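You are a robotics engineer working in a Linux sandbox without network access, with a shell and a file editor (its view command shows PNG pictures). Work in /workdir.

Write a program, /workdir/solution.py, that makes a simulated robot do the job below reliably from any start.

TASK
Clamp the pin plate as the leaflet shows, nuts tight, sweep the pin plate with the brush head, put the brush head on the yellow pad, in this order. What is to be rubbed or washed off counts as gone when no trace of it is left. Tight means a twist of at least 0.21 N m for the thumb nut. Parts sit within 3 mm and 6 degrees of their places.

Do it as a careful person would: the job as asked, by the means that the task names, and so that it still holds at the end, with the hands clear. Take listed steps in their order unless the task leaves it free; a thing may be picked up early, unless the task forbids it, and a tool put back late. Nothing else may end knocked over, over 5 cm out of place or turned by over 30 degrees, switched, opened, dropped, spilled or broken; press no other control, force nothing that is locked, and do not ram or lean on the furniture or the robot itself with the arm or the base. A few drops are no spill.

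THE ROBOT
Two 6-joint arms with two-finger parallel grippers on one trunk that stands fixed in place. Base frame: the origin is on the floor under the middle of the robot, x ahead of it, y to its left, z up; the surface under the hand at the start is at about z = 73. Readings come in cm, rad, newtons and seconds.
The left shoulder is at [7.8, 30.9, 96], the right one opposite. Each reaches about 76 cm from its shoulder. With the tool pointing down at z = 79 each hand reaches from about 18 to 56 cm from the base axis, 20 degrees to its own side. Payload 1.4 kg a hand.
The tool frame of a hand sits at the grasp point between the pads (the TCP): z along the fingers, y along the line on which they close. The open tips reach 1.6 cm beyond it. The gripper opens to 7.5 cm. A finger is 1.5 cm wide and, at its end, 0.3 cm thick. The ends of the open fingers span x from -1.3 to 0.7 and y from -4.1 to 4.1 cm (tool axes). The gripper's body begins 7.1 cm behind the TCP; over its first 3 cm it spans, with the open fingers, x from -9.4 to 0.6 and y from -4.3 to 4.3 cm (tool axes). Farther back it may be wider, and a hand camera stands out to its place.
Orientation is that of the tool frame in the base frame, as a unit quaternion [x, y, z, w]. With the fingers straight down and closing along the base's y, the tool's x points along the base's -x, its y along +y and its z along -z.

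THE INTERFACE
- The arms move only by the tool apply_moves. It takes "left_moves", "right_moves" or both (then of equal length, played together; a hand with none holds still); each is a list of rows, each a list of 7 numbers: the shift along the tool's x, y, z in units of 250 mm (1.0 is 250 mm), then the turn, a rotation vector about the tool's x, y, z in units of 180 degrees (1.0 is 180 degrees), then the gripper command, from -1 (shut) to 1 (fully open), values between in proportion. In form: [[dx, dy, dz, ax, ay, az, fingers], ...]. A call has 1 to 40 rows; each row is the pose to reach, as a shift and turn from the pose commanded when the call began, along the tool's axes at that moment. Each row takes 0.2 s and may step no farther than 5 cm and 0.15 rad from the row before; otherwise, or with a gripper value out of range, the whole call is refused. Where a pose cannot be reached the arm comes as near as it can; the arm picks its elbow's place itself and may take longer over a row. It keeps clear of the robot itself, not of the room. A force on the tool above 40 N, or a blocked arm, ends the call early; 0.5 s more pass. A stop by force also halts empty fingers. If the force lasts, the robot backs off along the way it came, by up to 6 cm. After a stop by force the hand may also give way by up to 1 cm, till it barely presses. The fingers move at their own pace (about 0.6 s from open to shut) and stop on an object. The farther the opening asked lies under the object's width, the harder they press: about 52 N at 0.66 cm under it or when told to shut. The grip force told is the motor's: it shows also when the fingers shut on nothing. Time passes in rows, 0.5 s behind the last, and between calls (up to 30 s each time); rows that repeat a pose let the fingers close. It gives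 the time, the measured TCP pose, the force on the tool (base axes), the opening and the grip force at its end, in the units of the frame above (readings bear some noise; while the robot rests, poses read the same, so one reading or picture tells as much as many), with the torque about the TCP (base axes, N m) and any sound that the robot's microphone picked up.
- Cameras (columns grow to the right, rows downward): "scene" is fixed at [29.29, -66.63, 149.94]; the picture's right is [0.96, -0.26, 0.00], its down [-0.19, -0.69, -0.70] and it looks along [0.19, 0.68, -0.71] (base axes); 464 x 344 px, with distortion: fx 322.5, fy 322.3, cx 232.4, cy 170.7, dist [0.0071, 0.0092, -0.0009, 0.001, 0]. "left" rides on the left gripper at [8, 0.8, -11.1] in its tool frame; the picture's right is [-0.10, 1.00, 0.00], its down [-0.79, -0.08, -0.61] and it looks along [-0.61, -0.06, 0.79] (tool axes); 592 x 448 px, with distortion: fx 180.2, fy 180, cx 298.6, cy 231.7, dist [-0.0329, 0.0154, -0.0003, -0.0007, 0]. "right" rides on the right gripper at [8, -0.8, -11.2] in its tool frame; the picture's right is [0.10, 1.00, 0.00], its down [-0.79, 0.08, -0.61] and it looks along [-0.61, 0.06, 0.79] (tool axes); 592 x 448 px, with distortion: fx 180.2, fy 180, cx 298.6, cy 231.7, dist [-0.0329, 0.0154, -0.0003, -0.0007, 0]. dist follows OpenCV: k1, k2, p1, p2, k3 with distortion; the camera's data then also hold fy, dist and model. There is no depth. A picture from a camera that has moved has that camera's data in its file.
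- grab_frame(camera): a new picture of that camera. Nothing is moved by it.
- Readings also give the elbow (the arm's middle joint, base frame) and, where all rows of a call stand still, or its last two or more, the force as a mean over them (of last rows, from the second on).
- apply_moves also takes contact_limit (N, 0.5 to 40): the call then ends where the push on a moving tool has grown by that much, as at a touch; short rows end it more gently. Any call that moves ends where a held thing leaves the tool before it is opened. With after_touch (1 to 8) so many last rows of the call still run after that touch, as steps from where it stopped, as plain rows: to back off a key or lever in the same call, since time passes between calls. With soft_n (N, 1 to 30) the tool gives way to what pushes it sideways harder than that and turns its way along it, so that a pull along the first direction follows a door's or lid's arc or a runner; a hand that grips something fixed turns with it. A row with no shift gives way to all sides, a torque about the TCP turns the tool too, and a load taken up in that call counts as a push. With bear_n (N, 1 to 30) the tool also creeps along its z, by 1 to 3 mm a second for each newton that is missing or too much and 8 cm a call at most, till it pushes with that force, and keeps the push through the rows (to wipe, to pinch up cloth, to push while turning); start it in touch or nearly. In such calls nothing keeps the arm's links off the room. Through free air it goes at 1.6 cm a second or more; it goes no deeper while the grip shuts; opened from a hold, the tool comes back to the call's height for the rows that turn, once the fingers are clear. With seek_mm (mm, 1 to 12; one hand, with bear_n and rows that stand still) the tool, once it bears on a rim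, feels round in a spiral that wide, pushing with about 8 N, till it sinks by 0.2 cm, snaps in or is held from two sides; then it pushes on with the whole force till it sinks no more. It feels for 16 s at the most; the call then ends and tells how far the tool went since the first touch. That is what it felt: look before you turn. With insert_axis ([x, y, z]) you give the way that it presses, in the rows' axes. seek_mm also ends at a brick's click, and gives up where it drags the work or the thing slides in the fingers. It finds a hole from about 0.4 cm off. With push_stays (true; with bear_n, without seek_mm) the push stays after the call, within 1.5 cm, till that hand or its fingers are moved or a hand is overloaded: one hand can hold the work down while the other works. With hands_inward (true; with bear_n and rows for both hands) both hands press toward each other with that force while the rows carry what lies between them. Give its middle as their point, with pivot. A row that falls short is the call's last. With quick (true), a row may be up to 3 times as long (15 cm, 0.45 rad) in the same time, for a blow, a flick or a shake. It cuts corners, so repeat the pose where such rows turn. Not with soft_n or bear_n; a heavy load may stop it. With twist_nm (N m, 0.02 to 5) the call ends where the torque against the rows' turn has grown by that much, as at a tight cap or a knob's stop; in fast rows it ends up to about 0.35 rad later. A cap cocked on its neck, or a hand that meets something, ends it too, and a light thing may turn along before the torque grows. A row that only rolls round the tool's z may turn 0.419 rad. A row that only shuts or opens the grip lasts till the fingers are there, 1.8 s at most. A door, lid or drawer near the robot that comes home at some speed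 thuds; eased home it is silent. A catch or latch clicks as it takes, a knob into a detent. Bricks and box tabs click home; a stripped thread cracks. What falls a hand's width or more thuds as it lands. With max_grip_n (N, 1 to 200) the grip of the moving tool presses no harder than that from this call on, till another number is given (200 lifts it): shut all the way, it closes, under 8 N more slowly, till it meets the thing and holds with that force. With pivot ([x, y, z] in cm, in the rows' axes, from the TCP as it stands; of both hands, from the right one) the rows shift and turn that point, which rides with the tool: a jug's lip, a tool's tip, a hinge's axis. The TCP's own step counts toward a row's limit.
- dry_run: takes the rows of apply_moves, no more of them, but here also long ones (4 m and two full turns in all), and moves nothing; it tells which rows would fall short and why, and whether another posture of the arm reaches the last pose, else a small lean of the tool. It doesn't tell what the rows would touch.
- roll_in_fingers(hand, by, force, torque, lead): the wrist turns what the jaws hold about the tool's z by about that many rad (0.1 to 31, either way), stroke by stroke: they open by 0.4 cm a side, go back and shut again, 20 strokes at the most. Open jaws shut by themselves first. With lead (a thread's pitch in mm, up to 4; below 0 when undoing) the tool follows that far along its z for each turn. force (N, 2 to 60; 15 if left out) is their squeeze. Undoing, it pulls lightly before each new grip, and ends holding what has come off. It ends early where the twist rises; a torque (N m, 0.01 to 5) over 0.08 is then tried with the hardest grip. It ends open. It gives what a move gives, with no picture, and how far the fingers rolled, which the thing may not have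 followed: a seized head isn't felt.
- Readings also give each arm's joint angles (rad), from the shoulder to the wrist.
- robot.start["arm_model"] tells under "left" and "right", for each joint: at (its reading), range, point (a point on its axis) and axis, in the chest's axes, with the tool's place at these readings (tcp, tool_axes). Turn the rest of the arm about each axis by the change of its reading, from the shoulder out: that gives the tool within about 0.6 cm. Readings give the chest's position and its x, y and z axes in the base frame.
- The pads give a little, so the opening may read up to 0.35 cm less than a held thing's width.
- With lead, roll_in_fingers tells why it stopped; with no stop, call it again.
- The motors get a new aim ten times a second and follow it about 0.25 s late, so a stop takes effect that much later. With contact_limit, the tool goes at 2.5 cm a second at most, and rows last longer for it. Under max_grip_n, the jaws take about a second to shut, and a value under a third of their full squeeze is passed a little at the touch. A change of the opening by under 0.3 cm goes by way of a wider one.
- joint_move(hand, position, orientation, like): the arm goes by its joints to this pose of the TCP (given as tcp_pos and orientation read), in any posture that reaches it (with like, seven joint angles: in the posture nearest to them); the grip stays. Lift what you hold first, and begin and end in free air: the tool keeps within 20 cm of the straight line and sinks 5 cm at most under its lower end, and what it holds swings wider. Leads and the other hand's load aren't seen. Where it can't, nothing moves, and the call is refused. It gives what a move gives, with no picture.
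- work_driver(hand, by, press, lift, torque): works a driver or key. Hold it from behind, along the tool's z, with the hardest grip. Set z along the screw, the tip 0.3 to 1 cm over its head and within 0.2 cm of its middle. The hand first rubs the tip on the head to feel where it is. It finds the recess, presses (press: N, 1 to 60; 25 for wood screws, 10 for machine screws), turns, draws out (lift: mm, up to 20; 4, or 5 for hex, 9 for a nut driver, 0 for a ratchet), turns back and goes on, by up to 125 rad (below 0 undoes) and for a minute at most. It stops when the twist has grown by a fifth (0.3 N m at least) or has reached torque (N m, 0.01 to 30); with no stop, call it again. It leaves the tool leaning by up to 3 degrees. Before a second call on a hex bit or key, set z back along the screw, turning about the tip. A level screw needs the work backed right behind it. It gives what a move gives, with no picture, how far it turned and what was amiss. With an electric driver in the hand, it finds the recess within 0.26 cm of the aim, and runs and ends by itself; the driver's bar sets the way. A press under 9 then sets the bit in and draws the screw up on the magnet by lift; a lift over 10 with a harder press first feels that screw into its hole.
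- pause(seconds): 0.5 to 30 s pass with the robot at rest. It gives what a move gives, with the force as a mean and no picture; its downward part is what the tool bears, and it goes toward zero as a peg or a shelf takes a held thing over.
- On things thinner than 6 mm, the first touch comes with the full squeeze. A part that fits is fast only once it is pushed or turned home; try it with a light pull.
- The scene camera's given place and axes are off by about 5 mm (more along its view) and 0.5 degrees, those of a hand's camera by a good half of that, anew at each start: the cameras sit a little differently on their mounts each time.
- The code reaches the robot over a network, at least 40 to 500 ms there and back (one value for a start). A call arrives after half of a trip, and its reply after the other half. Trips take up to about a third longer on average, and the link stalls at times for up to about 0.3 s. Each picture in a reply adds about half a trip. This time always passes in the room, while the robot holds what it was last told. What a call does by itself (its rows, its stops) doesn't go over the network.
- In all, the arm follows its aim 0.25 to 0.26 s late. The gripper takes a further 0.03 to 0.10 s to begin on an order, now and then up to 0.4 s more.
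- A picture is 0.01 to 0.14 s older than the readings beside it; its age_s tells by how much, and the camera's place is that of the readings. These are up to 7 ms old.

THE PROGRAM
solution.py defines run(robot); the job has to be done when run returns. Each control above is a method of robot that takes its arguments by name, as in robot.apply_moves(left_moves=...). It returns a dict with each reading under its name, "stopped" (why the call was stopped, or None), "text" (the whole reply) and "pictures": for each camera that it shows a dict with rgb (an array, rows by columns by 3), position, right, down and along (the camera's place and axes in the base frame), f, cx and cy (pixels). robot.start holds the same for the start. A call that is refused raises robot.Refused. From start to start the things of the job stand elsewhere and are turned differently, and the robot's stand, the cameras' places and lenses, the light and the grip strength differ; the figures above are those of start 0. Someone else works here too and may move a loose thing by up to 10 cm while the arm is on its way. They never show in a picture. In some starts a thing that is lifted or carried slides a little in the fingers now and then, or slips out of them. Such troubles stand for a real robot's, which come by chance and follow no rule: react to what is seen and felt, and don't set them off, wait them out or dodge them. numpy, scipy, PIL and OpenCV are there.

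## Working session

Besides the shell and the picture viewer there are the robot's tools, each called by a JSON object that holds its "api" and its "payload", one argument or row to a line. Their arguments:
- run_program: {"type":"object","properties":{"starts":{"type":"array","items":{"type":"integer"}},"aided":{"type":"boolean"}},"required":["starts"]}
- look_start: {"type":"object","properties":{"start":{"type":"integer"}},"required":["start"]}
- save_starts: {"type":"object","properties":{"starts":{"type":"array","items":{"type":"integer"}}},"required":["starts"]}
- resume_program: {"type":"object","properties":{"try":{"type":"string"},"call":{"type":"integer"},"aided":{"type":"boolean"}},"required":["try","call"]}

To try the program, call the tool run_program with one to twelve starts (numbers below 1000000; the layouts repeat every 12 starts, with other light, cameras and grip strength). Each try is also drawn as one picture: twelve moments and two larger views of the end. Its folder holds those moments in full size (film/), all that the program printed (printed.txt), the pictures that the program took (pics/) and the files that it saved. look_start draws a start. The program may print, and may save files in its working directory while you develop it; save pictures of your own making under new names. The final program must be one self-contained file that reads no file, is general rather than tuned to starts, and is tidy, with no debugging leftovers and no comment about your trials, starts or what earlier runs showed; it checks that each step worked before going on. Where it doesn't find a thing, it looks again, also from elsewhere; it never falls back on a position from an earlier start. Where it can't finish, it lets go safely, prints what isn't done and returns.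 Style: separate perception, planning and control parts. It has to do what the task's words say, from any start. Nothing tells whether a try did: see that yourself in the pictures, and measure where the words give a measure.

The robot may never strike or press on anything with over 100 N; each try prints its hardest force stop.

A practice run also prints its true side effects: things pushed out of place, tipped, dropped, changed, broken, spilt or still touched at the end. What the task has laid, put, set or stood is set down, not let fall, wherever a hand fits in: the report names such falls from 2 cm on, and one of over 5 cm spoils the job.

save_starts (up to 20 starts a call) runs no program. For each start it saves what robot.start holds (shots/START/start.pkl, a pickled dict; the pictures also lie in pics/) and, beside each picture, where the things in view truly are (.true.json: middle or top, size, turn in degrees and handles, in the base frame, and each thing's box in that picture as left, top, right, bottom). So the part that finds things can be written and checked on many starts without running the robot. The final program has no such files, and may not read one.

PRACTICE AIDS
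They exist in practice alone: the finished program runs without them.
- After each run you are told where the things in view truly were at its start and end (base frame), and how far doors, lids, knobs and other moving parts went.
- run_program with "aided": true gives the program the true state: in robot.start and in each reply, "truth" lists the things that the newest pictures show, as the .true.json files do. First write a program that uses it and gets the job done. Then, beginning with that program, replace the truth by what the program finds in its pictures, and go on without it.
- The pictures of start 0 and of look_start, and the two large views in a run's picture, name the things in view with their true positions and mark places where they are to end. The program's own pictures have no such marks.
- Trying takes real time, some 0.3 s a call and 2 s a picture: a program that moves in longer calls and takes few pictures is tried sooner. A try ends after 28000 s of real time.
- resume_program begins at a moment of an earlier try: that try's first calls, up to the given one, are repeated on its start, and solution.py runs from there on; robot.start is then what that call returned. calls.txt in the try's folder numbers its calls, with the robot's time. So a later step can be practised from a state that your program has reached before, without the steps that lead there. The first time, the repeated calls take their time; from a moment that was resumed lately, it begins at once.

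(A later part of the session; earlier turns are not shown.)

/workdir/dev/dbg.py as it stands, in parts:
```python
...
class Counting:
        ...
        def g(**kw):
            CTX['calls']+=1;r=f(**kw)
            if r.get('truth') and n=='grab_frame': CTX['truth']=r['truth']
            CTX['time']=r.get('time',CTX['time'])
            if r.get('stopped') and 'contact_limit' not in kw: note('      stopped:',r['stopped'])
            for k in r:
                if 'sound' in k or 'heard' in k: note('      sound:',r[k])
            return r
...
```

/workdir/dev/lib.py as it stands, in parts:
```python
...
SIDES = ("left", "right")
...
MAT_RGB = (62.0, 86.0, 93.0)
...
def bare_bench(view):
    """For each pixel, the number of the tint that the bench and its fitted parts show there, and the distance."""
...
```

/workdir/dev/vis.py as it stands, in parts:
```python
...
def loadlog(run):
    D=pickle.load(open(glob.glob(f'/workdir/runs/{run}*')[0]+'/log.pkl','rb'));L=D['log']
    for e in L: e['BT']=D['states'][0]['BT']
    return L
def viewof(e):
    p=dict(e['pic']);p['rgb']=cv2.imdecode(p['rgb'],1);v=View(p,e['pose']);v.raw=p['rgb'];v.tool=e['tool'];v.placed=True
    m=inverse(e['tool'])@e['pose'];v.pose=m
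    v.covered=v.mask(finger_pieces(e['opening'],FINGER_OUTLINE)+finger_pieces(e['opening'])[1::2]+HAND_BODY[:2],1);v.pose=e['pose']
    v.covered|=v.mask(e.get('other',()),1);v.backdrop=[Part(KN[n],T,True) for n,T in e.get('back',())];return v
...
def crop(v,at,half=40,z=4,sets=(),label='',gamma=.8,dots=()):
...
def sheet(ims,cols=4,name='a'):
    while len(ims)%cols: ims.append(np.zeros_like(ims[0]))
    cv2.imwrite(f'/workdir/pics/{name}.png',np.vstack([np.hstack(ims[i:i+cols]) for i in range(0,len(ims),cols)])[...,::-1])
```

```bash
cd /workdir/dev; cat src/70_arm.py src/80_job.py
```

```text
# --------------------------------------------------------------------------------------
# Control: one arm, moved in bench coordinates.
# --------------------------------------------------------------------------------------

GRIP_FORCE = 50
FRICTION_LAG = np.array([0.15, 0.15, 0.2, 0.01, 0.01, 0.01])


class Setback(Exception):
    """A step did not go as planned."""


def thinned(poses, stride, swing):
    """As few of a dense row of poses as keep the steps between them within limits."""
    kept = [poses[0]]
    for pose, following in zip(poses, poses[1:]):
        step = step_between(kept[-1], following)
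        if length(step[:3]) > stride or length(step[3:]) > swing:
            kept.append(pose)
    return kept[1:] + [poses[-1]]


def nearest_on(way, pose):
    """The pose on a way through poses that is most like the given one."""
    poses = [way[0]] + [step for pair in zip(way, way[1:]) for step in straight_path(*pair, 0.05, 0.01)]
    return min(poses, key=lambda step: length(step_between(step, pose) * (1, 1, 1, 5, 5, 5)))


class Arm:
    """Moves a hand to true places on the bench, and takes pictures with its camera.

    command is what the motors would read if the hand came to rest under the last order.
    held is the part in the fingers, and hold its pose in the tool frame.
    """

    def __init__(self, robot, side, bench):
        self.robot, self.side = robot, side
        self.model = ArmModel(side, bench)
        self.take(robot.start)
        self.command, self.grip = self.reading, 1.0
        self.held, self.hold = None, None
        self.parked = False

    def take(self, reply):
        side = self.side
        self.reply = reply
        self.reading = make_pose(reply[side + "_tcp_pos"], Rotation.from_quat(reply[side + "_orientation"]).as_matrix())
        self.opening = reply[side + "_opening"]

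    @property
    def tool(self):
        return self.model.tool(self.reading)

    @property
    def held_pose(self):
        return self.tool @ self.hold

    def holding_at(self, pose):
        """The tool pose that puts the held part at a pose."""
        return pose @ inverse(self.hold)

    def carry(self, part, hold=None):
        self.held, self.hold = part, hold
        self.model.load = part.kind.mass if part else 0.0

    def points(self, opening=None):
        """Points on the hand and on what it holds, in the tool frame."""
        hand = hand_points(round(self.opening if opening is None else opening, 1))
        return np.vstack(hand + ([place(self.hold, self.held.kind.rim)] if self.held else []))

    def send(self, readings, **options):
        """Plays rows given as readings to reach. Tells whether all of them ran."""
        for start in range(0, len(readings), 40):
            way = np.array([self.command, *readings[start:start + 40]])
            steps = inverse(self.command) @ way[1:]
            rows = np.c_[steps[:, :3, 3] / 25, vector_of(steps) / np.pi, np.full(len(steps), self.grip)]
            self.take(self.robot.apply_moves(**{self.side + "_moves": rows.tolist()}, **options))
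            if self.reply["stopped"]:
                self.command = nearest_on(way, self.reading)
                self.drop_lag()
                return False
            self.command = way[-1]
        return True

    def drop_lag(self):
        """Takes into the next moves as much of the hand's lag as the joints' friction cannot explain."""
        lag = step_between(self.command, self.reading)
        self.command = nudged(self.command, lag - np.clip(lag, -FRICTION_LAG, FRICTION_LAG))

    def rows_through(self, readings, stride, swing=0.14):
        rows = [self.command]
        for reading in readings:
            rows += straight_path(rows[-1], reading, stride, swing)
        return rows[1:]

    def move(self, *tools, stride=1.0, **options):
        """Goes along straight lines through true tool poses."""
        return self.send(self.rows_through(self.model.reading_for(np.array(tools)), stride), **options)

    def travel(self, end, obstacles, opening=None):
        """Goes to a tool pose by a way that keeps clear of the obstacles."""
        points = self.points() if opening is None else np.vstack([self.points(), self.points(opening)])
        legs = route(self.model, self.tool, end, points, obstacles)
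        if legs is None:
            raise Setback(f"the {self.side} hand has no free way")
        self.follow(legs, opening)

    def follow(self, legs, opening=None):
        """Goes along the legs of a route."""
        if opening is not None:
            self.grip = 2 * opening / FULL_OPENING - 1
        readings = []
        for joints, stride in zip(legs, (2.0, 3.5, 2.0)):
            readings += thinned(joint_frames(self.side, joints)[6], stride, 0.13)
        self.parked = False
        if not self.send(self.rows_through(readings + readings[-1:], 4.0)):
            raise Setback(f"the {self.side} hand was stopped on its way")
        self.drop_lag()

    def settle(self, tool, point, tolerance, **options):
        """Comes down to a tool pose till a point of the tool frame is on its mark. Tells whether nothing stopped it."""
        for _ in range(4):
            above = self.model.reading_for(shift(z=[1.0, 0.0]) @ tool)
            rows = self.rows_through(above[:1], 1.2) + straight_path(*above, 0.35, 1.0)
            if not self.send(rows, **options):
                return False
            miss = place(self.tool, point) - place(tool, point)
            note("   settle", miss=miss * 10)  #D
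            self.command = shift(*0.7 * (self.reading - self.command)[:3, 3]) @ self.command
            if length(miss * (1, 1, 0.6)) < tolerance:
                break
        return True

    def wait(self):
        self.take(self.robot.pause(seconds=0.8))

    def shut(self):
        self.grip = -1.0
        self.send([self.command], max_grip_n=GRIP_FORCE)

    def open(self, opening):
        self.grip = 2 * min(opening / FULL_OPENING, 1) - 1
        self.send([self.command] * 2)

    def pieces(self):
        """The hand as convex pieces on the bench."""
        return [place(self.tool, piece) for piece in hand_pieces(self.opening)]

    def register(self, picture, parts=(), other_hand=()):
        """The view of a picture taken at the present reading."""
        view = View(picture)
        if self.model.calibrations < 5 and not self.held:
            self.model.calibrate(view, self.opening)
        view.pose = self.model.mount()
        view.covered = view.mask(finger_pieces(self.opening, FINGER_OUTLINE) + finger_pieces(self.opening)[1::2] + HAND_BODY[:2], 1)
        clutter = STUD_SOLIDS + [piece for part in parts for piece in part.solid] + list(other_hand)
        view.placed = self.model.register(view, self.reading, clutter)
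        view.tool = view.pose @ inverse(self.model.mount())
        view.covered |= view.mask(other_hand, 1)
        view.backdrop = [part for part in parts if part.fitted]
        keep(self, view, picture, other_hand)  #D
        return view

    def look(self, parts=(), other_hand=()):
        return self.register(self.robot.grab_frame(camera=self.side)["pictures"][self.side], parts, other_hand)


def first_bench_pose(start):
    views = [View(start["pictures"]["scene"])]
    for side in SIDES:
        view = View(start["pictures"][side], CAMERA_MOUNT[side])
        view.covered = view.mask(hand_pieces(start[side + "_opening"])[:6], 6)
        view.pose = View(start["pictures"][side]).pose
        views.append(view)
    return locate_bench(views)


# --------------------------------------------------------------------------------------
# Control: the job.
# --------------------------------------------------------------------------------------

# Places of the left hand for looking over the bench, as x, y, z, heading and lean in degrees.
SURVEY = [(-12, 30, 19, 0, 5), (-10, 43, 18, 25, 5), (-2, 28, 18, 70, 10), (-3, 38, 18, 10, 30),
          (-2, 18, 18, -20, 35), (2, 12, 18, -80, 20), (-14, 14, 20, -70, 5)]
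PARKING = (-17, 44, 22, 20, 0)
PECKS = [(0.0, 0.0), (0.0, 0.0)] + [tuple(point[:2]) for radius in (0.13, 0.26) for point in ring(radius, 0, 6)]


def stance(side, x, y, z, heading, lean):
    """A tool pose given for the left hand, mirrored for the right one."""
    sign = 1 if side == "left" else -1
    return shift(x, sign * y, z) @ tool_turn(np.radians(sign * heading), np.radians(lean))


def clear_above(tool, points, obstacles):
    """The tool pose raised till the points are well above the obstacles."""
    return shift(z=max(1.2 - obstacles.widened(1.0).gap(tool, points), 0.0)) @ tool


class Job:
    def __init__(self, robot):
        bench = first_bench_pose(robot.start)
        self.arms = [Arm(robot, side, bench) for side in SIDES]
        self.scene = Scene()
        self.planner = Planner(self.scene, [arm.model for arm in self.arms])
        self.first_views = [arm.register(robot.start["pictures"][arm.side]) for arm in self.arms]
        self.lenses = dict(zip(self.arms, self.first_views))

    def other(self, arm):
        return self.arms[1 - self.arms.index(arm)]

    def look(self, arm):
        for holder in self.arms:
            if holder.held:
                holder.held.pose = holder.held_pose
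        return arm.look(self.scene.parts, [] if self.other(arm).parked else self.other(arm).pieces())

    def travel(self, arm, tool, opening=None):
        """Brings a hand to a tool pose, after the other one has made room."""
        self.park(self.other(arm))
        arm.travel(tool, self.scene.relief(arm.held), opening)

    def park(self, arm):
        if not arm.parked:
            arm.travel(stance(arm.side, *PARKING), self.scene.relief(arm.held))
            arm.parked = True

    def watch(self, arm, lowest):
        """Brings the free hand to where it sees the part that a hand holds, and leaves room down to a tool pose."""
        watcher, part = self.other(arm), Part(arm.held.kind, arm.held_pose)
        blind = unit(part.pose[:3, 3] - place(arm.tool, arm.model.mount()[:3, 3]))
        balls = arm_balls(arm.model, arm.model.joints_at(np.array([arm.tool, lowest])))
        legs = watching_way(watcher.model, watcher.tool, self.lenses[watcher], part, arm.pieces(), blind, balls, self.scene.relief())
        if legs:
            watcher.follow(legs, FULL_OPENING)

    def look_with_both(self, arm):
        views = [self.look(arm)]
        if not self.other(arm).parked:
            views += [view for view in [self.look(self.other(arm))] if view.placed]
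        return views

    def survey(self):
        """Looks over the whole bench for the parts that are missing."""
        views, self.first_views = self.first_views, []
        for arm in self.arms[::-1]:
            for place_of_hand in SURVEY:
                self.travel(arm, stance(arm.side, *place_of_hand), FULL_OPENING)
                views.append(self.look(arm))
        views = [view for view in views if view.placed]
        self.scene.furnishings = self.scene.furnishings or find_furnishings(views)
        self.scene.search(views)
        for p in self.scene.loose(): note("found", p.kind.name, f"{p.merit:.2f}", pose=p.pose, kind=p.kind, quiet=p.merit > .85)  #D

    def look_around(self, arm, spot):
        """Views of a spot from several sides."""
        views = []
        outward = spot - arm.model.shoulder()
        for swing in np.radians((-50, 0, 50)):
            heading = np.arctan2(outward[1], outward[0]) + swing
            tools = np.array([shift(*spot[:2], 13) @ turn("z", heading) @ shift(-back) @ tool_turn(0, lean)
                              for back in (6, 10, 14, 18, 22) for lean in (0.1, 0.35, 0.6)])
            tools = tools[slack_of(arm.model.joints_at(tools)) > 0.1]
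            if len(tools):
                self.travel(arm, clear_above(tools[0], arm.points(FULL_OPENING), self.scene.relief().widened(1.5)), FULL_OPENING)
                views.append(self.look(arm))
        return [view for view in views if view.placed]

    def lose(self, arm, parts, why, views=None):
        """Forgets where parts were, looks for them nearby, and ends the present action."""
        note("LOSE", [p.kind.name for p in parts], why)  #D
        spot = parts[0].pose[:3, 3]
        for part in parts:
            self.scene.parts.remove(part)
        self.scene.search(views or self.look_around(arm, spot), spot)
        note("looked around", spot, {k.name: n for k, n in self.scene.missing().items()})  #D
        raise Setback(why)

    def pick(self, arm, move):
        part, opening = move.part, move.width + JAW_PLAY
        variant = inverse(part.pose) @ move.start
        planned = move.start @ move.grip
        self.travel(arm, clear_above(planned, arm.points(opening), self.scene.relief()), opening)
        views = [self.look(arm)]
        gone = self.scene.vanished(views[0], part.pose[:3, 3])
        if not self.scene.refit(part, views) or gone:
            self.lose(arm, gone or [part], "something has moved")
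        tool = part.pose @ variant @ move.grip
        change = step_between(planned, tool)
        if length(change[:3]) > 0.4 or length(change[3:]) > 0.15:
            raise Setback(f"the {part.kind.name} lies otherwise than it seemed")

        arm.settle(shift(z=-0.7) @ clear_above(tool, arm.points(opening), self.scene.relief()), PINCH, 0.2)
        arm.settle(tool, PINCH, 0.18, contact_limit=10)
        views.append(self.look(arm))
        if not self.scene.refit(part, views):
            self.withdraw(arm)
            self.lose(arm, [part], f"the {part.kind.name} is not between the fingers")
        tool = part.pose @ variant @ move.grip
        note("at grasp", step=step_between(tool, arm.tool))  #D
        if length(place(tool, PINCH) - place(arm.tool, PINCH)) > 0.22:
            arm.settle(tool, PINCH, 0.18, contact_limit=10)
            note("corrected", step=step_between(tool, arm.tool))  #D

        hold = inverse(move.grip)
        slide = step_between(hold, inverse(arm.tool) @ part.pose @ variant)
        before = arm.tool
        arm.shut()
        note("moved in shut", step=step_between(before, arm.tool))  #D
        note("shut", arm.opening, move.width)  #D
        if abs(arm.opening + 0.1 - move.width) > 0.45 or length(slide[:3]) > 0.6:
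            arm.open(opening)
            self.withdraw(arm)
            self.lose(arm, [part], f"the fingers did not shut on the {part.kind.name}")
        arm.carry(part, nudged(hold, slide * (1, 0, 1, 0, 1, 0)))
        arm.move(shift(z=resting_depth(part.kind, part.pose) + 1.5) @ arm.tool, stride=0.8)

    def withdraw(self, arm):
        """Draws the hand straight up."""
        tool = arm.tool
        tools = straight_path(tool, clear_above(tool, arm.points(), self.scene.relief(arm.held)), 1.0, 1.0)
        joints = np.clip(arm.model.joints_at(np.array(tools + tools[-1:])), JOINT_LOW, JOINT_HIGH)
        arm.send(arm.rows_through(joint_frames(arm.side, joints)[6], 1.5))
        arm.drop_lag()

    def check_grip(self, arm, width):
        """Ends the present action if the part is no longer between the fingers."""
        if arm.opening < width - 0.5:
            part = arm.held
            part.pose = arm.held_pose
            arm.carry(None)
            self.lose(arm, [part], f"the {part.kind.name} slipped out of the fingers")

    def bring_down(self, arm, pose, depth):
        """Lowers the held part toward a pose till it bears. Returns how far above the pose it stays."""
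        def left():
            return arm.held_pose[2, 3] - pose[2, 3]

        rim = depth + np.arange(0.25, -0.35, -0.08) if depth else []
        heights = np.r_[rim, np.arange(depth - 0.6, 0.3, -0.4), np.arange(0.2, -0.6, -0.1)]
        arm.send(list(arm.model.reading_for(arm.holding_at(shift(z=heights) @ pose))), contact_limit=5)
        note("lowered", f"left {left():.2f}", bool(arm.reply["stopped"]), arm.reply[arm.side + "_force"], step=step_between(pose, arm.held_pose))  #D
        for _ in range(3):
            before = left()
            if not 0.25 < before < depth - 0.4:
                break
            heights = np.arange(before, -0.5, -0.15)
            rocking = turn("z", np.arange(len(heights)) * 1.2) @ turn("x", 0.02) @ turn("z", np.arange(len(heights)) * -1.2)
            middle = shift(*pose[:3, 3])
            poses = shift(z=heights) @ middle @ rocking @ inverse(middle) @ pose
            arm.send(arm.rows_through(arm.model.reading_for(arm.holding_at(poses)), 1.0), contact_limit=14)
            note("rocked", f"left {left():.2f}", bool(arm.reply["stopped"]), arm.reply[arm.side + "_force"], step=step_between(pose, arm.held_pose))  #D
            if left() > before - 0.1:
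                break
        return left()

    def lower(self, arm, move):
        """Tries till the held part has gone into its place."""
        kind, pose, depth = arm.held.kind, move.end, move.target.depth
        for peck in PECKS:
            self.check_grip(arm, move.width)
            arm.hold = fit_in_hand(kind, arm.hold, self.look_with_both(arm))
            aim = shift(*peck) @ pose
            tip = place(arm.hold @ inverse(pose), pose[:3, 3] - kind.half[2] * UP)
            arm.settle(arm.holding_at(shift(z=depth + 0.35) @ aim), tip, 0.09 if depth else 0.25)
            left = self.bring_down(arm, aim, depth)
            self.check_grip(arm, move.width)
            if left < 0.4:
                return
            arm.move(arm.holding_at(shift(z=depth + 1.3) @ aim), stride=0.8)
        raise Setback(f"the {kind.name} does not go into its place")

    def put(self, arm, move):
        part, site, goal = move.part, move.target, move.goal
        entry = arm.holding_at(shift(z=site.depth + 0.3) @ move.end)
        try:
            self.check_grip(arm, move.width)
            self.travel(arm, clear_above(entry, arm.points(), self.scene.relief(part)))
            self.watch(arm, move.end @ move.grip)
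        except Setback:
            if arm.held:
                arm.wait()
                self.check_grip(arm, move.width)
            raise
        self.lower(arm, move)
        arm.open(move.width + JAW_PLAY)
        arm.carry(None)
        part.pose = goal.pose if goal else site.pose
        self.withdraw(arm)
        views = self.look_with_both(arm)
        if not goal:
            if not self.scene.refit(part, views):
                self.lose(arm, [part], f"the {part.kind.name} is not where it was put")
            return
        if not self.scene.shown(part, views):
            views = self.look_around(arm, part.pose[:3, 3])
            if not self.scene.shown(part, views):
                self.lose(arm, [part], f"the {part.kind.name} is not in its place", views)
        part.fitted, goal.part = True, part

    def shove(self, arm, shove):
        self.travel(arm, clear_above(shove.tools[0], arm.points(0.0), self.scene.relief()), 0.0)
        if not self.scene.refit(shove.part, [self.look(arm)]):
            self.lose(arm, [shove.part], "something has moved")
        arm.settle(shift(z=1.5) @ shove.tools[0], PINCH, 0.12)
        arm.move(*shove.tools, stride=0.4, contact_limit=10)
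        shove.part.pose = shove.end
        self.withdraw(arm)
        self.lose(arm, [shove.part], "the part has been turned")

    def fill(self, goals):
        """Puts a part at each of the goals, which are all for one kind."""
        kind = goals[0].kind
        for _ in range(16):
            checkpoint(self, goals)  #D
            goals = [goal for goal in goals if goal.part is None]
            if not goals:
                return
            try:
                if self.scene.missing():
                    self.survey()
                parts = [part for part in self.scene.loose() if part.kind is kind]
                action = self.planner.next_action(parts, goals)
                describe(action)  #D
                if action is None:
                    raise Setback(f"no way to take a {kind.name} was found")
                arm = self.arms[action.arm]
                if isinstance(action, Shove):
                    self.shove(arm, action)
                else:
                    self.pick(arm, action)
                    self.put(arm, action)
            except Setback as setback:
                note("SETBACK", setback)  #D
                if any(arm.held for arm in self.arms):
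                    raise setback
        raise Setback(f"a {kind.name} could not be fitted")
```

```bash
cd /workdir/dev; cat dbg.py e5.py vis.py sm.py
```

```text
import pickle, time, traceback, base64, zlib, copy
np.set_printoptions(precision=2,suppress=True,linewidth=200)
LOG=[];CTX={'calls':0,'truth':None,'time':0,'t0':time.time(),'states':[]}
D=np.radians;NOTES=open('notes.txt','w')
KN={k.name:k for k in KINDS}
def TP(x,y,z,heading=0,lean=0): return shift(x,y,z)@tool_turn(D(heading),D(lean))
class Counting:
    def __init__(s,robot): s.r=robot;s.start=robot.start;s.Refused=robot.Refused;CTX['truth']=robot.start.get('truth')
    def __getattr__(s,n):
        f=getattr(s.r,n)
        def g(**kw):
            CTX['calls']+=1;r=f(**kw)
            if r.get('truth') and n=='grab_frame': CTX['truth']=r['truth']
            CTX['time']=r.get('time',CTX['time'])
            if r.get('stopped') and 'contact_limit' not in kw: note('      stopped:',r['stopped'])
            for k in r:
                if 'sound' in k or 'heard' in k: note('      sound:',r[k])
            return r
        return g
def true_place(kind,near):
    c=[(place(inverse(CTX['BT']),t['centre']),t['tilt']) for t in CTX['truth'] or [] if t['name']==kind.name]
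    return min(c,key=lambda e:length(e[0]-near),default=None)
def note(*a,step=None,miss=None,pose=None,kind=None,quiet=False):
    s=' '.join(map(str,a))
    if miss is not None: s+=f' {miss.round(1)}'
    if step is not None: s+=f' mm {(step[:3]*10).round(1)} deg {np.degrees(step[3:]).round(1)}'
    if pose is not None:
        if LOG: LOG[-1].setdefault('pieces',[]).append((s,kind.solid(pose)))
        t=true_place(kind,pose[:3,3]);s+=f' at {pose[:3,3].round(1)} tilt {np.degrees(np.arccos(pose[2,2].clip(-1,1))):.0f}'
        if t is not None and length(t[0]-pose[:3,3])<4:
            s+=f' | err mm {((pose[:3,3]-t[0])*10).round(1)} true tilt {t[1]}';quiet=quiet and length(t[0]-pose[:3,3])<.2
    if not quiet: NOTES.write(f"{CTX['calls']:4d} p{len(LOG)-1:<3d} {s}\n");NOTES.flush()
def note_hold(kind,tool,hold):
    T=tool@hold;t=true_place(kind,T[:3,3])
    if t is not None: note('  true hold, tool axes mm',(tool[:3,:3].T@(t[0]-T[:3,3])*10).round(1),'tilt',t[1],'gravity',(-tool[2,:3]).round(1))
def keep(arm,view,pic,other=()):
    pic=dict(pic);pic['rgb']=cv2.imencode('.png',np.asarray(pic['rgb']))[1]
    LOG.append(dict(pose=view.pose,tool=view.tool,side=arm.side,opening=arm.opening,pic=pic,share=view.share,reading=arm.reading,truth=CTX['truth'],hold=arm.hold,held=arm.held and arm.held.kind.name,calls=CTX['calls'],other=other,back=[(p.kind.name,p.pose) for p in view.backdrop]))
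    if view.share<.55: note('   low share',round(view.share,2))
def desc(T): return f'lean{np.degrees(np.arccos(-T[2,2])):3.0f} hd{np.degrees(np.arctan2(-T[0,1],T[1,1])):5.0f} pit{np.degrees(np.arcsin(-T[2,0])):4.0f} jaw{np.degrees(np.arcsin(T[2,1])):4.0f}'
def describe(m):
    h=f"== t={CTX['time']:.0f} real={time.time()-CTX['t0']:.0f}"
    if m is None: note(h,'NO PLAN')
    elif isinstance(m,Shove): note(h,'SHOVE',SIDES[m.arm],m.part.kind.name,m.part.pose[:3,3],m.end[:3,3],desc(m.tools[0]))
    else: note(h,f'{m.part.kind.name} {SIDES[m.arm]} {m.cost:.1f}',m.part.pose[:3,3].round(1),desc(m.start@m.grip),'->',m.end[:3,3].round(1),desc(m.end@m.grip),'' if m.goal else 'STOP')
def checkpoint(job,goals=None):
    st=dict(calls=CTX['calls'],BT=CTX['BT'],furn=job.scene.furnishings,parts=[(p.kind.name,p.pose,p.fitted) for p in job.scene.parts],lenses=[(v.size,v.focal,v.centre,v.lens,v.covered) for v in job.lenses.values()],
      arms=[dict(model=copy.deepcopy(a.model.__dict__),command=a.command,grip=a.grip,parked=a.parked,hold=a.hold,held=job.scene.parts.index(a.held) if a.held else None) for a in job.arms],kind=goals[0].kind.name if goals else '')
    CTX['states'].append(st)
def dump(): pickle.dump(dict(log=LOG,states=CTX['states']),open('log.pkl','wb'))
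def make_job(robot):
    robot=Counting(robot)
    if 'STATE' not in globals():
        B=first_bench_pose(robot.start);CTX['BT']=shift(47.3,2.0+5*round((B[1,3]-2)/5),73)
        return Job(robot)
    st=pickle.loads(zlib.decompress(base64.b64decode(STATE)));CTX['BT']=st['BT'];CTX['calls']=st['calls']
    r=robot.r.pause(seconds=.5);CTX['calls']+=1;robot.start=r
    job=Job.__new__(Job);job.robot=robot;job.arms=[Arm(robot,h,st['BT']) for h in SIDES];job.scene=Scene();job.first_views=[]
    job.scene.furnishings=st['furn'];job.scene.parts=[Part(KN[n],T,f) for n,T,f in st['parts']]
    for p in job.scene.parts: p.merit=1
    for a,s in zip(job.arms,st['arms']):
        a.model.__dict__.update(s['model']);a.command=s['command'];a.grip=s['grip'];a.parked=s['parked'];a.hold=s['hold'];a.held=None if s['held'] is None else job.scene.parts[s['held']]
    job.planner=Planner(job.scene,[a.model for a in job.arms])
    job.lenses={}
    for a,l in zip(job.arms,st['lenses']):
        v=job.lenses[a]=View.__new__(View);v.size,v.focal,v.centre,v.lens,v.covered=l;v.image=np.zeros(v.covered.shape+(3,),'f4')
    if hasattr(job,'fresh'): job.fresh()
    return job
def open_steps(job):
    steps=leaflet_steps()
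    for g in sum(steps,[]): g.part=next((p for p in job.scene.parts if p.fitted and p.kind is g.kind and length((p.pose-g.pose)[:2,3])<.5),None)
    return steps
def run(robot):
    try:
        job=make_job(robot)
        for goals in open_steps(job)[:8]: job.fill(goals)
        checkpoint(job)
    except Exception: print(traceback.format_exc()[-300:]);note(traceback.format_exc())
    finally: dump()
import pickle,glob,numpy as np,cv2
from lib import *
np.set_printoptions(precision=2,suppress=True,linewidth=200)
KN={k.name:k for k in KINDS}
def loadlog(run):
    D=pickle.load(open(glob.glob(f'/workdir/runs/{run}*')[0]+'/log.pkl','rb'));L=D['log']
    for e in L: e['BT']=D['states'][0]['BT']
    return L
def viewof(e):
    p=dict(e['pic']);p['rgb']=cv2.imdecode(p['rgb'],1);v=View(p,e['pose']);v.raw=p['rgb'];v.tool=e['tool'];v.placed=True
    m=inverse(e['tool'])@e['pose'];v.pose=m
    v.covered=v.mask(finger_pieces(e['opening'],FINGER_OUTLINE)+finger_pieces(e['opening'])[1::2]+HAND_BODY[:2],1);v.pose=e['pose']
    v.covered|=v.mask(e.get('other',()),1);v.backdrop=[Part(KN[n],T,True) for n,T in e.get('back',())];return v
def truths(e,name): return [(place(inverse(e['BT']),t['centre']),t) for t in e['truth'] or [] if t['name']==name]
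def crop(v,at,half=40,z=4,sets=(),label='',gamma=.8,dots=()):
    c=np.round(v.project(np.array(at,float))).astype(int) if len(at)==3 else np.array(at)
    M=np.array([[z,0,-z*(c[0]-half)+z/2-.5],[0,z,-z*(c[1]-half)+z/2-.5]],float)
    im=cv2.warpAffine((255*(v.raw/255.)**gamma).astype(np.uint8),M,(2*half*z,2*half*z),flags=cv2.INTER_CUBIC)
    for pieces,col in zip(sets,[(255,0,255),(0,255,0),(255,255,0),(0,255,255)]):
        pts,_=silhouette(v,pieces,1.5)
        for p in v.project(pts)@M[:,:2].T+M[:,2]: cv2.circle(im,tuple(np.round(p).astype(int)),1,col,-1)
    for d in dots: cv2.circle(im,tuple(np.round(M[:,:2]@v.project(np.array(d,float))+M[:,2]).astype(int)),2,(255,0,0),-1)
    cv2.putText(im,label,(3,14),0,.45,(255,255,0),1);return im
def sheet(ims,cols=4,name='a'):
    while len(ims)%cols: ims.append(np.zeros_like(ims[0]))
    cv2.imwrite(f'/workdir/pics/{name}.png',np.vstack([np.hstack(ims[i:i+cols]) for i in range(0,len(ims),cols)])[...,::-1])
"""compact summary of notes.txt: one line per action"""
import sys,glob,re
for pat in sys.argv[1:]:
  for d in sorted(glob.glob(f'/workdir/runs/{pat}*')):
    print('#',d.split('/')[-1]);cur='';last=None
    def flush():
        global last
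        key=re.sub(r'^\s*\d+ p\d+ ','',cur)
        if cur and key!=last: print(cur)
        last=key
    for l in open(d+'/notes.txt'):
        l=re.sub(r' +',' ',l.strip());m=re.match(r'(\d+) (p-?\d+) (.*)',l)
        if not m: continue
        c,p,t=m.groups()
        if t.startswith('=='):
            flush();g=re.match(r'== t=\d+ real=\d+ \w+ (\w+) (\w)\w+ [\d.]+ (\[.*?\]) lean ?(\d+).*-> (\[.*?\]) lean ?(\d+).*?(STOP)?$',t)
            cur=f'{c} {p} '+(f"{g[1]} {g[2]} ({','.join(str(round(float(x))) for x in g[3][1:-1].split()[:2])}) {g[4]}>{g[6]}{' STOP' if g[7] else ''}" if g else re.sub(r'== t=\d+ real=\d+ ','',t)[:90])
        elif t.startswith('in hand'):
            g=re.match(r'in hand (\d) .*mm (\[.*?\]) deg (\[.*?\]) at .* tilt (\d+)(?: \| err mm \[(.*?)\] true tilt (\d+))?',t)
            n=lambda s:sum(float(x)**2 for x in s.strip('[]').split())**.5
            cur+=f" |{'1v ' if g[1]=='1' else ''}d{n(g[2]):.0f}/{n(g[3]):.0f}"+(f" e{n(' '.join(g[5].split()[:2])):.1f} t{g[4]}/{g[6]}" if g[5] else '')
        elif t.startswith(('lowered','rocked')): cur+=f" {t[0].upper()}{t.split()[2]}"
        elif t.startswith('sits'): g=re.search(r'rating (\S+) agreement (\S+)',t);cur+=f' ok{g[1]},{g[2]}'
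        elif t.startswith(('SETBACK','stopped','sound','!')): cur+=' !'+t.replace('SETBACK ','')[:70]
        elif t.startswith('low share'): cur+=f' ls{t.split()[2]}' if float(t.split()[2])<.42 else ''
    flush()
```

```bash
cd /workdir/dev; for s in 4 16 9; do echo "#### $s"; grep -n -B4 -m3 'LOSE' ../runs/018_start$s/notes.txt | cut -c1-220; done; echo; tail -22 ../runs/018_start21/notes.txt | cut -c1-220
```

```text
#### 4
101- 170 p57  == t=325 real=666 heel post right 1.5 [ 17.8 -29.1   2.5] lean 40 hd    2 pit  40 jaw   0 -> [ 0.  13.4  5. ] lean 40 hd   90 pit  40 jaw   0 
102- 173 p58     low share 0.46
103- 173 p58     low pin plate -0.73 at [  9.2 -26.8   1.7] tilt 1 | err mm [-0.2 -0.1  0.3] true tilt 0
104- 173 p58  refit heel post merit 1.50 mm [-0.3 -0.1  0. ] deg [-0. -0. -0.] at [ 17.7 -29.1   2.5] tilt 0 | err mm [-0.7 -0.3 -0. ] true tilt 0
105: 173 p58  LOSE ['pin plate'] something has moved
--
108- 179 p61  == t=346 real=692 heel post right 1.5 [ 17.7 -29.1   2.5] lean 40 hd    2 pit  40 jaw   0 -> [ 0.  13.4  5. ] lean 40 hd   90 pit  40 jaw   0 
109- 181 p62     low share 0.47
110- 181 p62     low pin plate -0.72 at [  9.2 -26.8   1.7] tilt 0 | err mm [ 0.1 -0.3 -0. ] true tilt 0
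111- 181 p62  refit heel post merit 1.42 mm [-0.2 -0.4 -0. ] deg [0. 0. 0.] at [ 17.7 -29.2   2.5] tilt 0 | err mm [-0.9 -0.7 -0. ] true tilt 0
112: 181 p62  LOSE ['pin plate'] something has moved
--
115- 187 p65  == t=360 real=713 heel post right 1.5 [ 17.7 -29.2   2.5] lean 40 hd    2 pit  40 jaw   0 -> [ 0.  13.4  5. ] lean 40 hd   90 pit  40 jaw   0 
116- 189 p66     low share 0.46
117- 189 p66     low pin plate -0.72 at [  9.2 -26.8   1.7] tilt 0 | err mm [ 0.2 -0.2 -0. ] true tilt 0
118- 189 p66  refit heel post merit 1.41 mm [ 0.1 -0.1  0. ] deg [-0.  0. -0.] at [ 17.7 -29.2   2.5] tilt 0 | err mm [-0.8 -0.7 -0. ] true tilt 0
119: 189 p66  LOSE ['pin plate'] something has moved
#### 16
95- 164 p57  == t=317 real=655 heel post right 1.5 [ 17.8 -29.1   2.5] lean 40 hd    5 pit  40 jaw   0 -> [ 0.  13.4  5. ] lean 40 hd   90 pit  40 jaw   0 
96- 167 p58     low share 0.48
97- 167 p58     low pin plate -0.64 at [  9.2 -26.8   1.7] tilt 1 | err mm [-0.2 -0.1  0.3] true tilt 0
98- 167 p58  refit heel post merit 1.41 mm [-0.5  0.3  0. ] deg [-0. -0.  0.] at [ 17.7 -29.1   2.5] tilt 0 | err mm [-0.8  0.8 -0. ] true tilt 0
99: 167 p58  LOSE ['pin plate'] something has moved
--
102- 173 p61  == t=337 real=680 heel post right 1.5 [ 17.7 -29.1   2.5] lean 40 hd    5 pit  40 jaw  -0 -> [ 0.  13.4  5. ] lean 40 hd   90 pit  40 jaw   0 
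103- 175 p62     low share 0.46
104- 175 p62     low pin plate -0.58 at [  9.2 -26.8   1.7] tilt 0 | err mm [ 0.2 -0.2 -0. ] true tilt 0
105- 175 p62  refit heel post merit 1.34 mm [-0.1 -0.3  0. ] deg [ 0.  0. -0.] at [ 17.7 -29.1   2.5] tilt 0 | err mm [-0.9  0.5 -0. ] true tilt 0
106: 175 p62  LOSE ['pin plate'] something has moved
--
109- 181 p65  == t=350 real=699 heel post right 1.5 [ 17.7 -29.1   2.5] lean 40 hd    5 pit  40 jaw   0 -> [ 0.  13.4  5. ] lean 40 hd   90 pit  40 jaw   0 
110- 183 p66     low share 0.44
111- 183 p66     low pin plate -0.63 at [  9.2 -26.8   1.7] tilt 0 | err mm [ 0.2 -0.3 -0. ] true tilt 0
112- 183 p66  refit heel post merit 1.40 mm [ 0.2 -1.1  0. ] deg [ 0.  0. -0.] at [ 17.7 -29.3   2.5] tilt 0 | err mm [-0.7 -0.6 -0. ] true tilt 0
113: 183 p66  LOSE ['pin plate'] something has moved
#### 9
145- 222 p71  rocked left 0.03 False [-3.1, -1.8, 4.8] mm [-1.4  0.6  0.3] deg [-0.4  1.4  0. ]
146- 226 p73  sits buffer sleeve rating 0.41 agreement 0.57 mm [-0.2  0.1 -0. ] deg [0.  0.1 0. ] at [  0.  -10.2   5.1] tilt 0 | err mm [ 0. -1.  0.] true tilt 0
147- 226 p73  == t=498 real=932 buffer sleeve right 3.8 [ 10.7 -11.7   2.1] lean 30 hd    7 pit  30 jaw   0 -> [ 0.  10.2  5.1] lean 30 hd   60 pit  30 jaw  -0 
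148- 229 p74  refit buffer sleeve merit 0.70 mm [-1.1 -0.4  0. ] deg [-0.  0. -0.] at [ 10.6 -11.7   2.1] tilt 0 | err mm [-1.2 -0.2 -0. ] true tilt 0
149: 229 p74  LOSE ['buffer sleeve'] something has moved
150- 235 p77  looked around [ 10.7  -11.68   2.1 ] {}
151- 235 p77  SETBACK something has moved
152- 235 p77  == t=520 real=960 buffer sleeve right 3.8 [ 10.7 -11.7   2.1] lean 35 hd   21 pit  35 jaw  -0 -> [ 0.  10.2  5.1] lean 35 hd   60 pit  35 jaw  -0 
153- 237 p78  refit buffer sleeve merit 0.43 mm [-1.2 -0.8 -0. ] deg [-0.  0.  0.] at [ 10.6 -11.8   2.1] tilt 0 | err mm [-1.1 -0.6 -0. ] true tilt 0
154: 237 p78  LOSE ['buffer sleeve'] something has moved
--
158- 245 p82  refit buffer sleeve merit 0.71 mm [-0.7  0.1 -0. ] deg [0. 0. 0.] at [ 10.6 -11.7   2.1] tilt 0 | err mm [-0.6 -0.1  0. ] true tilt 0
159- 246 p82     settle [-1.1 -1.1  1.2]
160- 247 p82     settle [0.2 0.9 1. ]
161- 248 p83  refit buffer sleeve merit 0.50 mm [-0.3 -0.1 -0. ] deg [-0.  0.  0.] at [ 10.6 -11.7   2.1] tilt 0 | err mm [-0.9 -0.2 -0. ] true tilt 0
162: 249 p83  LOSE ['buffer sleeve'] the buffer sleeve is not between the fingers

 354 p114 == t=728 real=1436 NO PLAN
 354 p114 SETBACK no way to take a thick washer was found
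 354 p114 == t=728 real=1440 NO PLAN
 354 p114 SETBACK no way to take a thick washer was found
 354 p114 == t=728 real=1444 NO PLAN
 354 p114 SETBACK no way to take a thick washer was found
 354 p114 == t=728 real=1448 NO PLAN
 354 p114 SETBACK no way to take a thick washer was found
 354 p114 == t=728 real=1452 NO PLAN
 354 p114 SETBACK no way to take a thick washer was found
 354 p114 == t=728 real=1456 NO PLAN
 354 p114 SETBACK no way to take a thick washer was found
 354 p114 == t=728 real=1461 NO PLAN
 354 p114 SETBACK no way to take a thick washer was found
 354 p114 Traceback (most recent call last):
  File "solution.py", line 2271, in run
    for goals in open_steps(job)[:8]: job.fill(goals)
                                      ~~~~~~~~^^^^^^^
  File "solution.py", line 2193, in fill
    raise Setback(f"a {kind.name} could not be fitted")
<run_path>.Setback: a thick washer could not be fitted
```

```bash
cd /workdir/dev; cat > t.py <<'E'
from vis import *
ims=[]
for run,i,at,h,z in (('018_start4',58,(9.2,-26.8,1.7),160,1),('018_start16',58,(9.2,-26.8,1.7),160,1),('018_start9',74,(10.6,-11.7,2.1),40,4),('018_start9',78,(10.6,-11.7,2.1),40,4),('018_start9',83,(10.6,-11.7,2.1),80,2),('018_start9',82,(10.6,-11.7,2.1),40,4)):
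    L=loadlog(run);e=L[i];v=viewof(e)
    ims.append(crop(v,at,h,z,[p for _,p in e.get('pieces',[])][:2],f'{run} {i}'))
sheet(ims,3)
E
OMP_NUM_THREADS=1 python t.py; grep -n 'washer' ../runs/018_start21/notes.txt | cut -c1-200 | head -30
```

```text
1:  30 p15  found thick washer 1.33 at [ -9.9 -21.    2. ] tilt 19 | err mm [ 0.5 -0.2  2.3] true tilt 0
205: 314 p101 == t=641 real=1255 thick washer right 2.2 [ -9.9 -26.5   1.8] lean  5 hd   15 pit   5 jaw  -0 -> [  0.  -10.2   8.7] lean  5 hd   30 pit   5 jaw   0 
206: 317 p102 refit thick washer merit 1.11 mm [ 0.1 -0.7  0. ] deg [ 0.  0. -0.] at [ -9.9 -26.5   1.8] tilt 0 | err mm [ 0.  -0.5  0.5] true tilt 0
209: 320 p103 refit thick washer merit 1.17 mm [ 0.1  0.1 -0. ] deg [ 0.  0. -0.] at [ -9.9 -26.5   1.8] tilt 0 | err mm [ 0.1 -0.4  0.5] true tilt 0
220: 338 p109 sits thick washer rating 0.55 agreement 0.41 mm [ 0.7 -0.7  0.1] deg [0.3 0.1 0. ] at [  0.  -10.2   8.2] tilt 0 | err mm [-1.  0. -1.] true tilt 0
221: 338 p109 == t=697 real=1354 thick washer right 3.4 [ -9.9 -21.    2. ] lean 17 hd   10 pit  16 jaw   3 -> [ 0.  10.2  8.7] lean 35 hd   45 pit  35 jaw  -0 
222: 341 p110 refit thick washer merit 1.14 mm [ 0.2  0.1 -0.2] deg [ 0.  -5.9  0.1] at [ -9.8 -21.    2. ] tilt 13 | err mm [ 0.7 -0.1  2.1] true tilt 0
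225: 344 p111 refit thick washer merit 1.10 mm [ 0.3  0.1 -0.2] deg [-0.8 -0.9  0.2] at [ -9.8 -21.    2. ] tilt 12 | err mm [ 1.  -0.1  1.8] true tilt 0
230: 348 p111 LOSE ['thick washer'] the thick washer slipped out of the fingers
232: 354 p114 SETBACK the thick washer slipped out of the fingers
234: 354 p114 SETBACK no way to take a thick washer was found
236: 354 p114 SETBACK no way to take a thick washer was found
238: 354 p114 SETBACK no way to take a thick washer was found
240: 354 p114 SETBACK no way to take a thick washer was found
242: 354 p114 SETBACK no way to take a thick washer was found
244: 354 p114 SETBACK no way to take a thick washer was found
246: 354 p114 SETBACK no way to take a thick washer was found
248: 354 p114 SETBACK no way to take a thick washer was found
250: 354 p114 SETBACK no way to take a thick washer was found
252: 354 p114 SETBACK no way to take a thick washer was found
254: 354 p114 SETBACK no way to take a thick washer was found
256: 354 p114 SETBACK no way to take a thick washer was found
258: 354 p114 SETBACK no way to take a thick washer was found
260: 354 p114 SETBACK no way to take a thick washer was found
267:<run_path>.Setback: a thick washer could not be fitted
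```

View /workdir/pics/a.png

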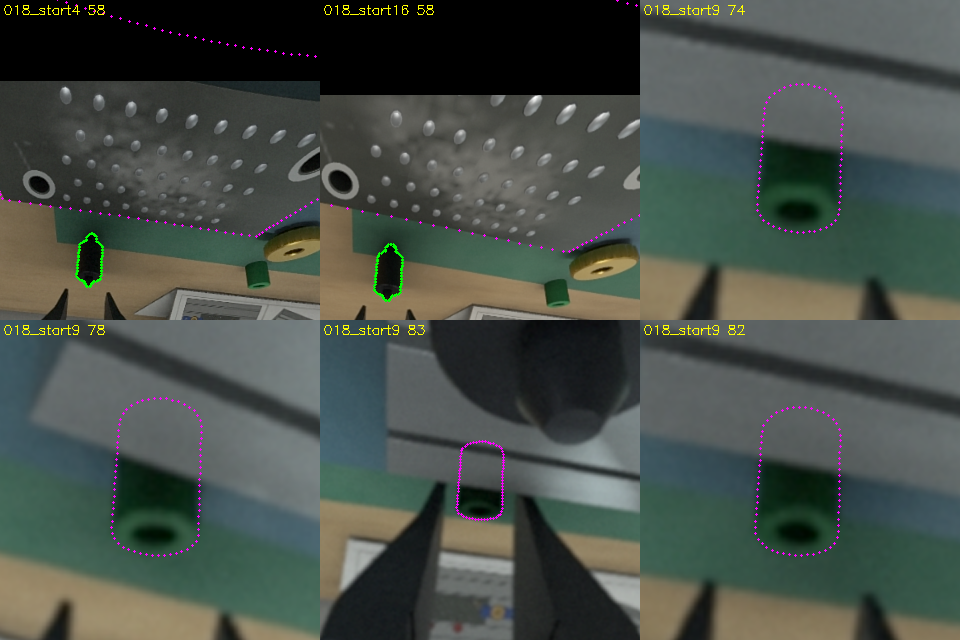

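```bash
cd /workdir/dev; cat > t.py <<'E'
from vis import *
for run in ('018_start4','018_start21'):
  L=loadlog(run)
  for side in SIDES:
    G=[]
    for i,e in enumerate(L[:66]):
        if e['side']!=side: continue
        v=viewof(e);ex,dep=bare_bench(v);m=(ex==0)&(v.covered==0)&(dep<60)
        if m.sum()>300: G.append((i,m.sum()//1000,*(MAT_RGB/np.median(v.image[m],0))))
    G=np.array(G);lg=np.log(G[:,2:]);f=np.c_[lg[:,0]-lg[:,1],lg[:,2]-lg[:,1],lg.mean(1)]
    print(run,side,len(G),'median',np.median(f,0).round(3),'first',f[0].round(3),'p10-90',np.percentile(f,10,0).round(3),np.percentile(f,90,0).round(3))
    print('   outliers',[(int(g[0]),x.round(2).tolist()) for g,x in zip(G,f-np.median(f,0)) if abs(x[:2]).max()>.05 or abs(x[2])>.2])
E
OMP_NUM_THREADS=1 python t.py
```

```text
018_start4 left 34 median [-0.01 -0.03  0.04] first [-0.02 -0.03 -0.22] p10-90 [-0.04 -0.03 -0.17] [ 0.01 -0.02  0.18]
   outliers [(0, [-0.0, 0.0, -0.27]), (9, [0.0, 0.0, -0.22]), (10, [0.01, -0.0, -0.25]), (38, [-0.01, -0.0, 0.25]), (40, [0.02, -0.01, -0.31]), (47, [-0.06, 0.02, -0.02]), (48, [-0.04, -0.0, 0.25])]
018_start4 right 32 median [ 0.02 -0.03  0.12] first [ 0.01 -0.03 -0.02] p10-90 [ 0.   -0.04  0.02] [ 0.04 -0.02  0.24]
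   outliers [(58, [-0.22, 0.17, 0.39]), (62, [-0.22, 0.17, 0.14])]
018_start21 left 39 median [-0.03 -0.    0.02] first [-0.01  0.   -0.12] p10-90 [-0.06 -0.01 -0.14] [-0.01  0.01  0.15]
   outliers [(10, [0.03, -0.01, -0.33]), (37, [-0.07, 0.01, 0.07]), (42, [0.02, -0.01, -0.24]), (43, [0.01, -0.01, -0.27])]
018_start21 right 27 median [-0.03 -0.02  0.1 ] first [-0.03 -0.02  0.1 ] p10-90 [-0.05 -0.03  0.  ] [-0.03 -0.01  0.2 ]
   outliers []
```

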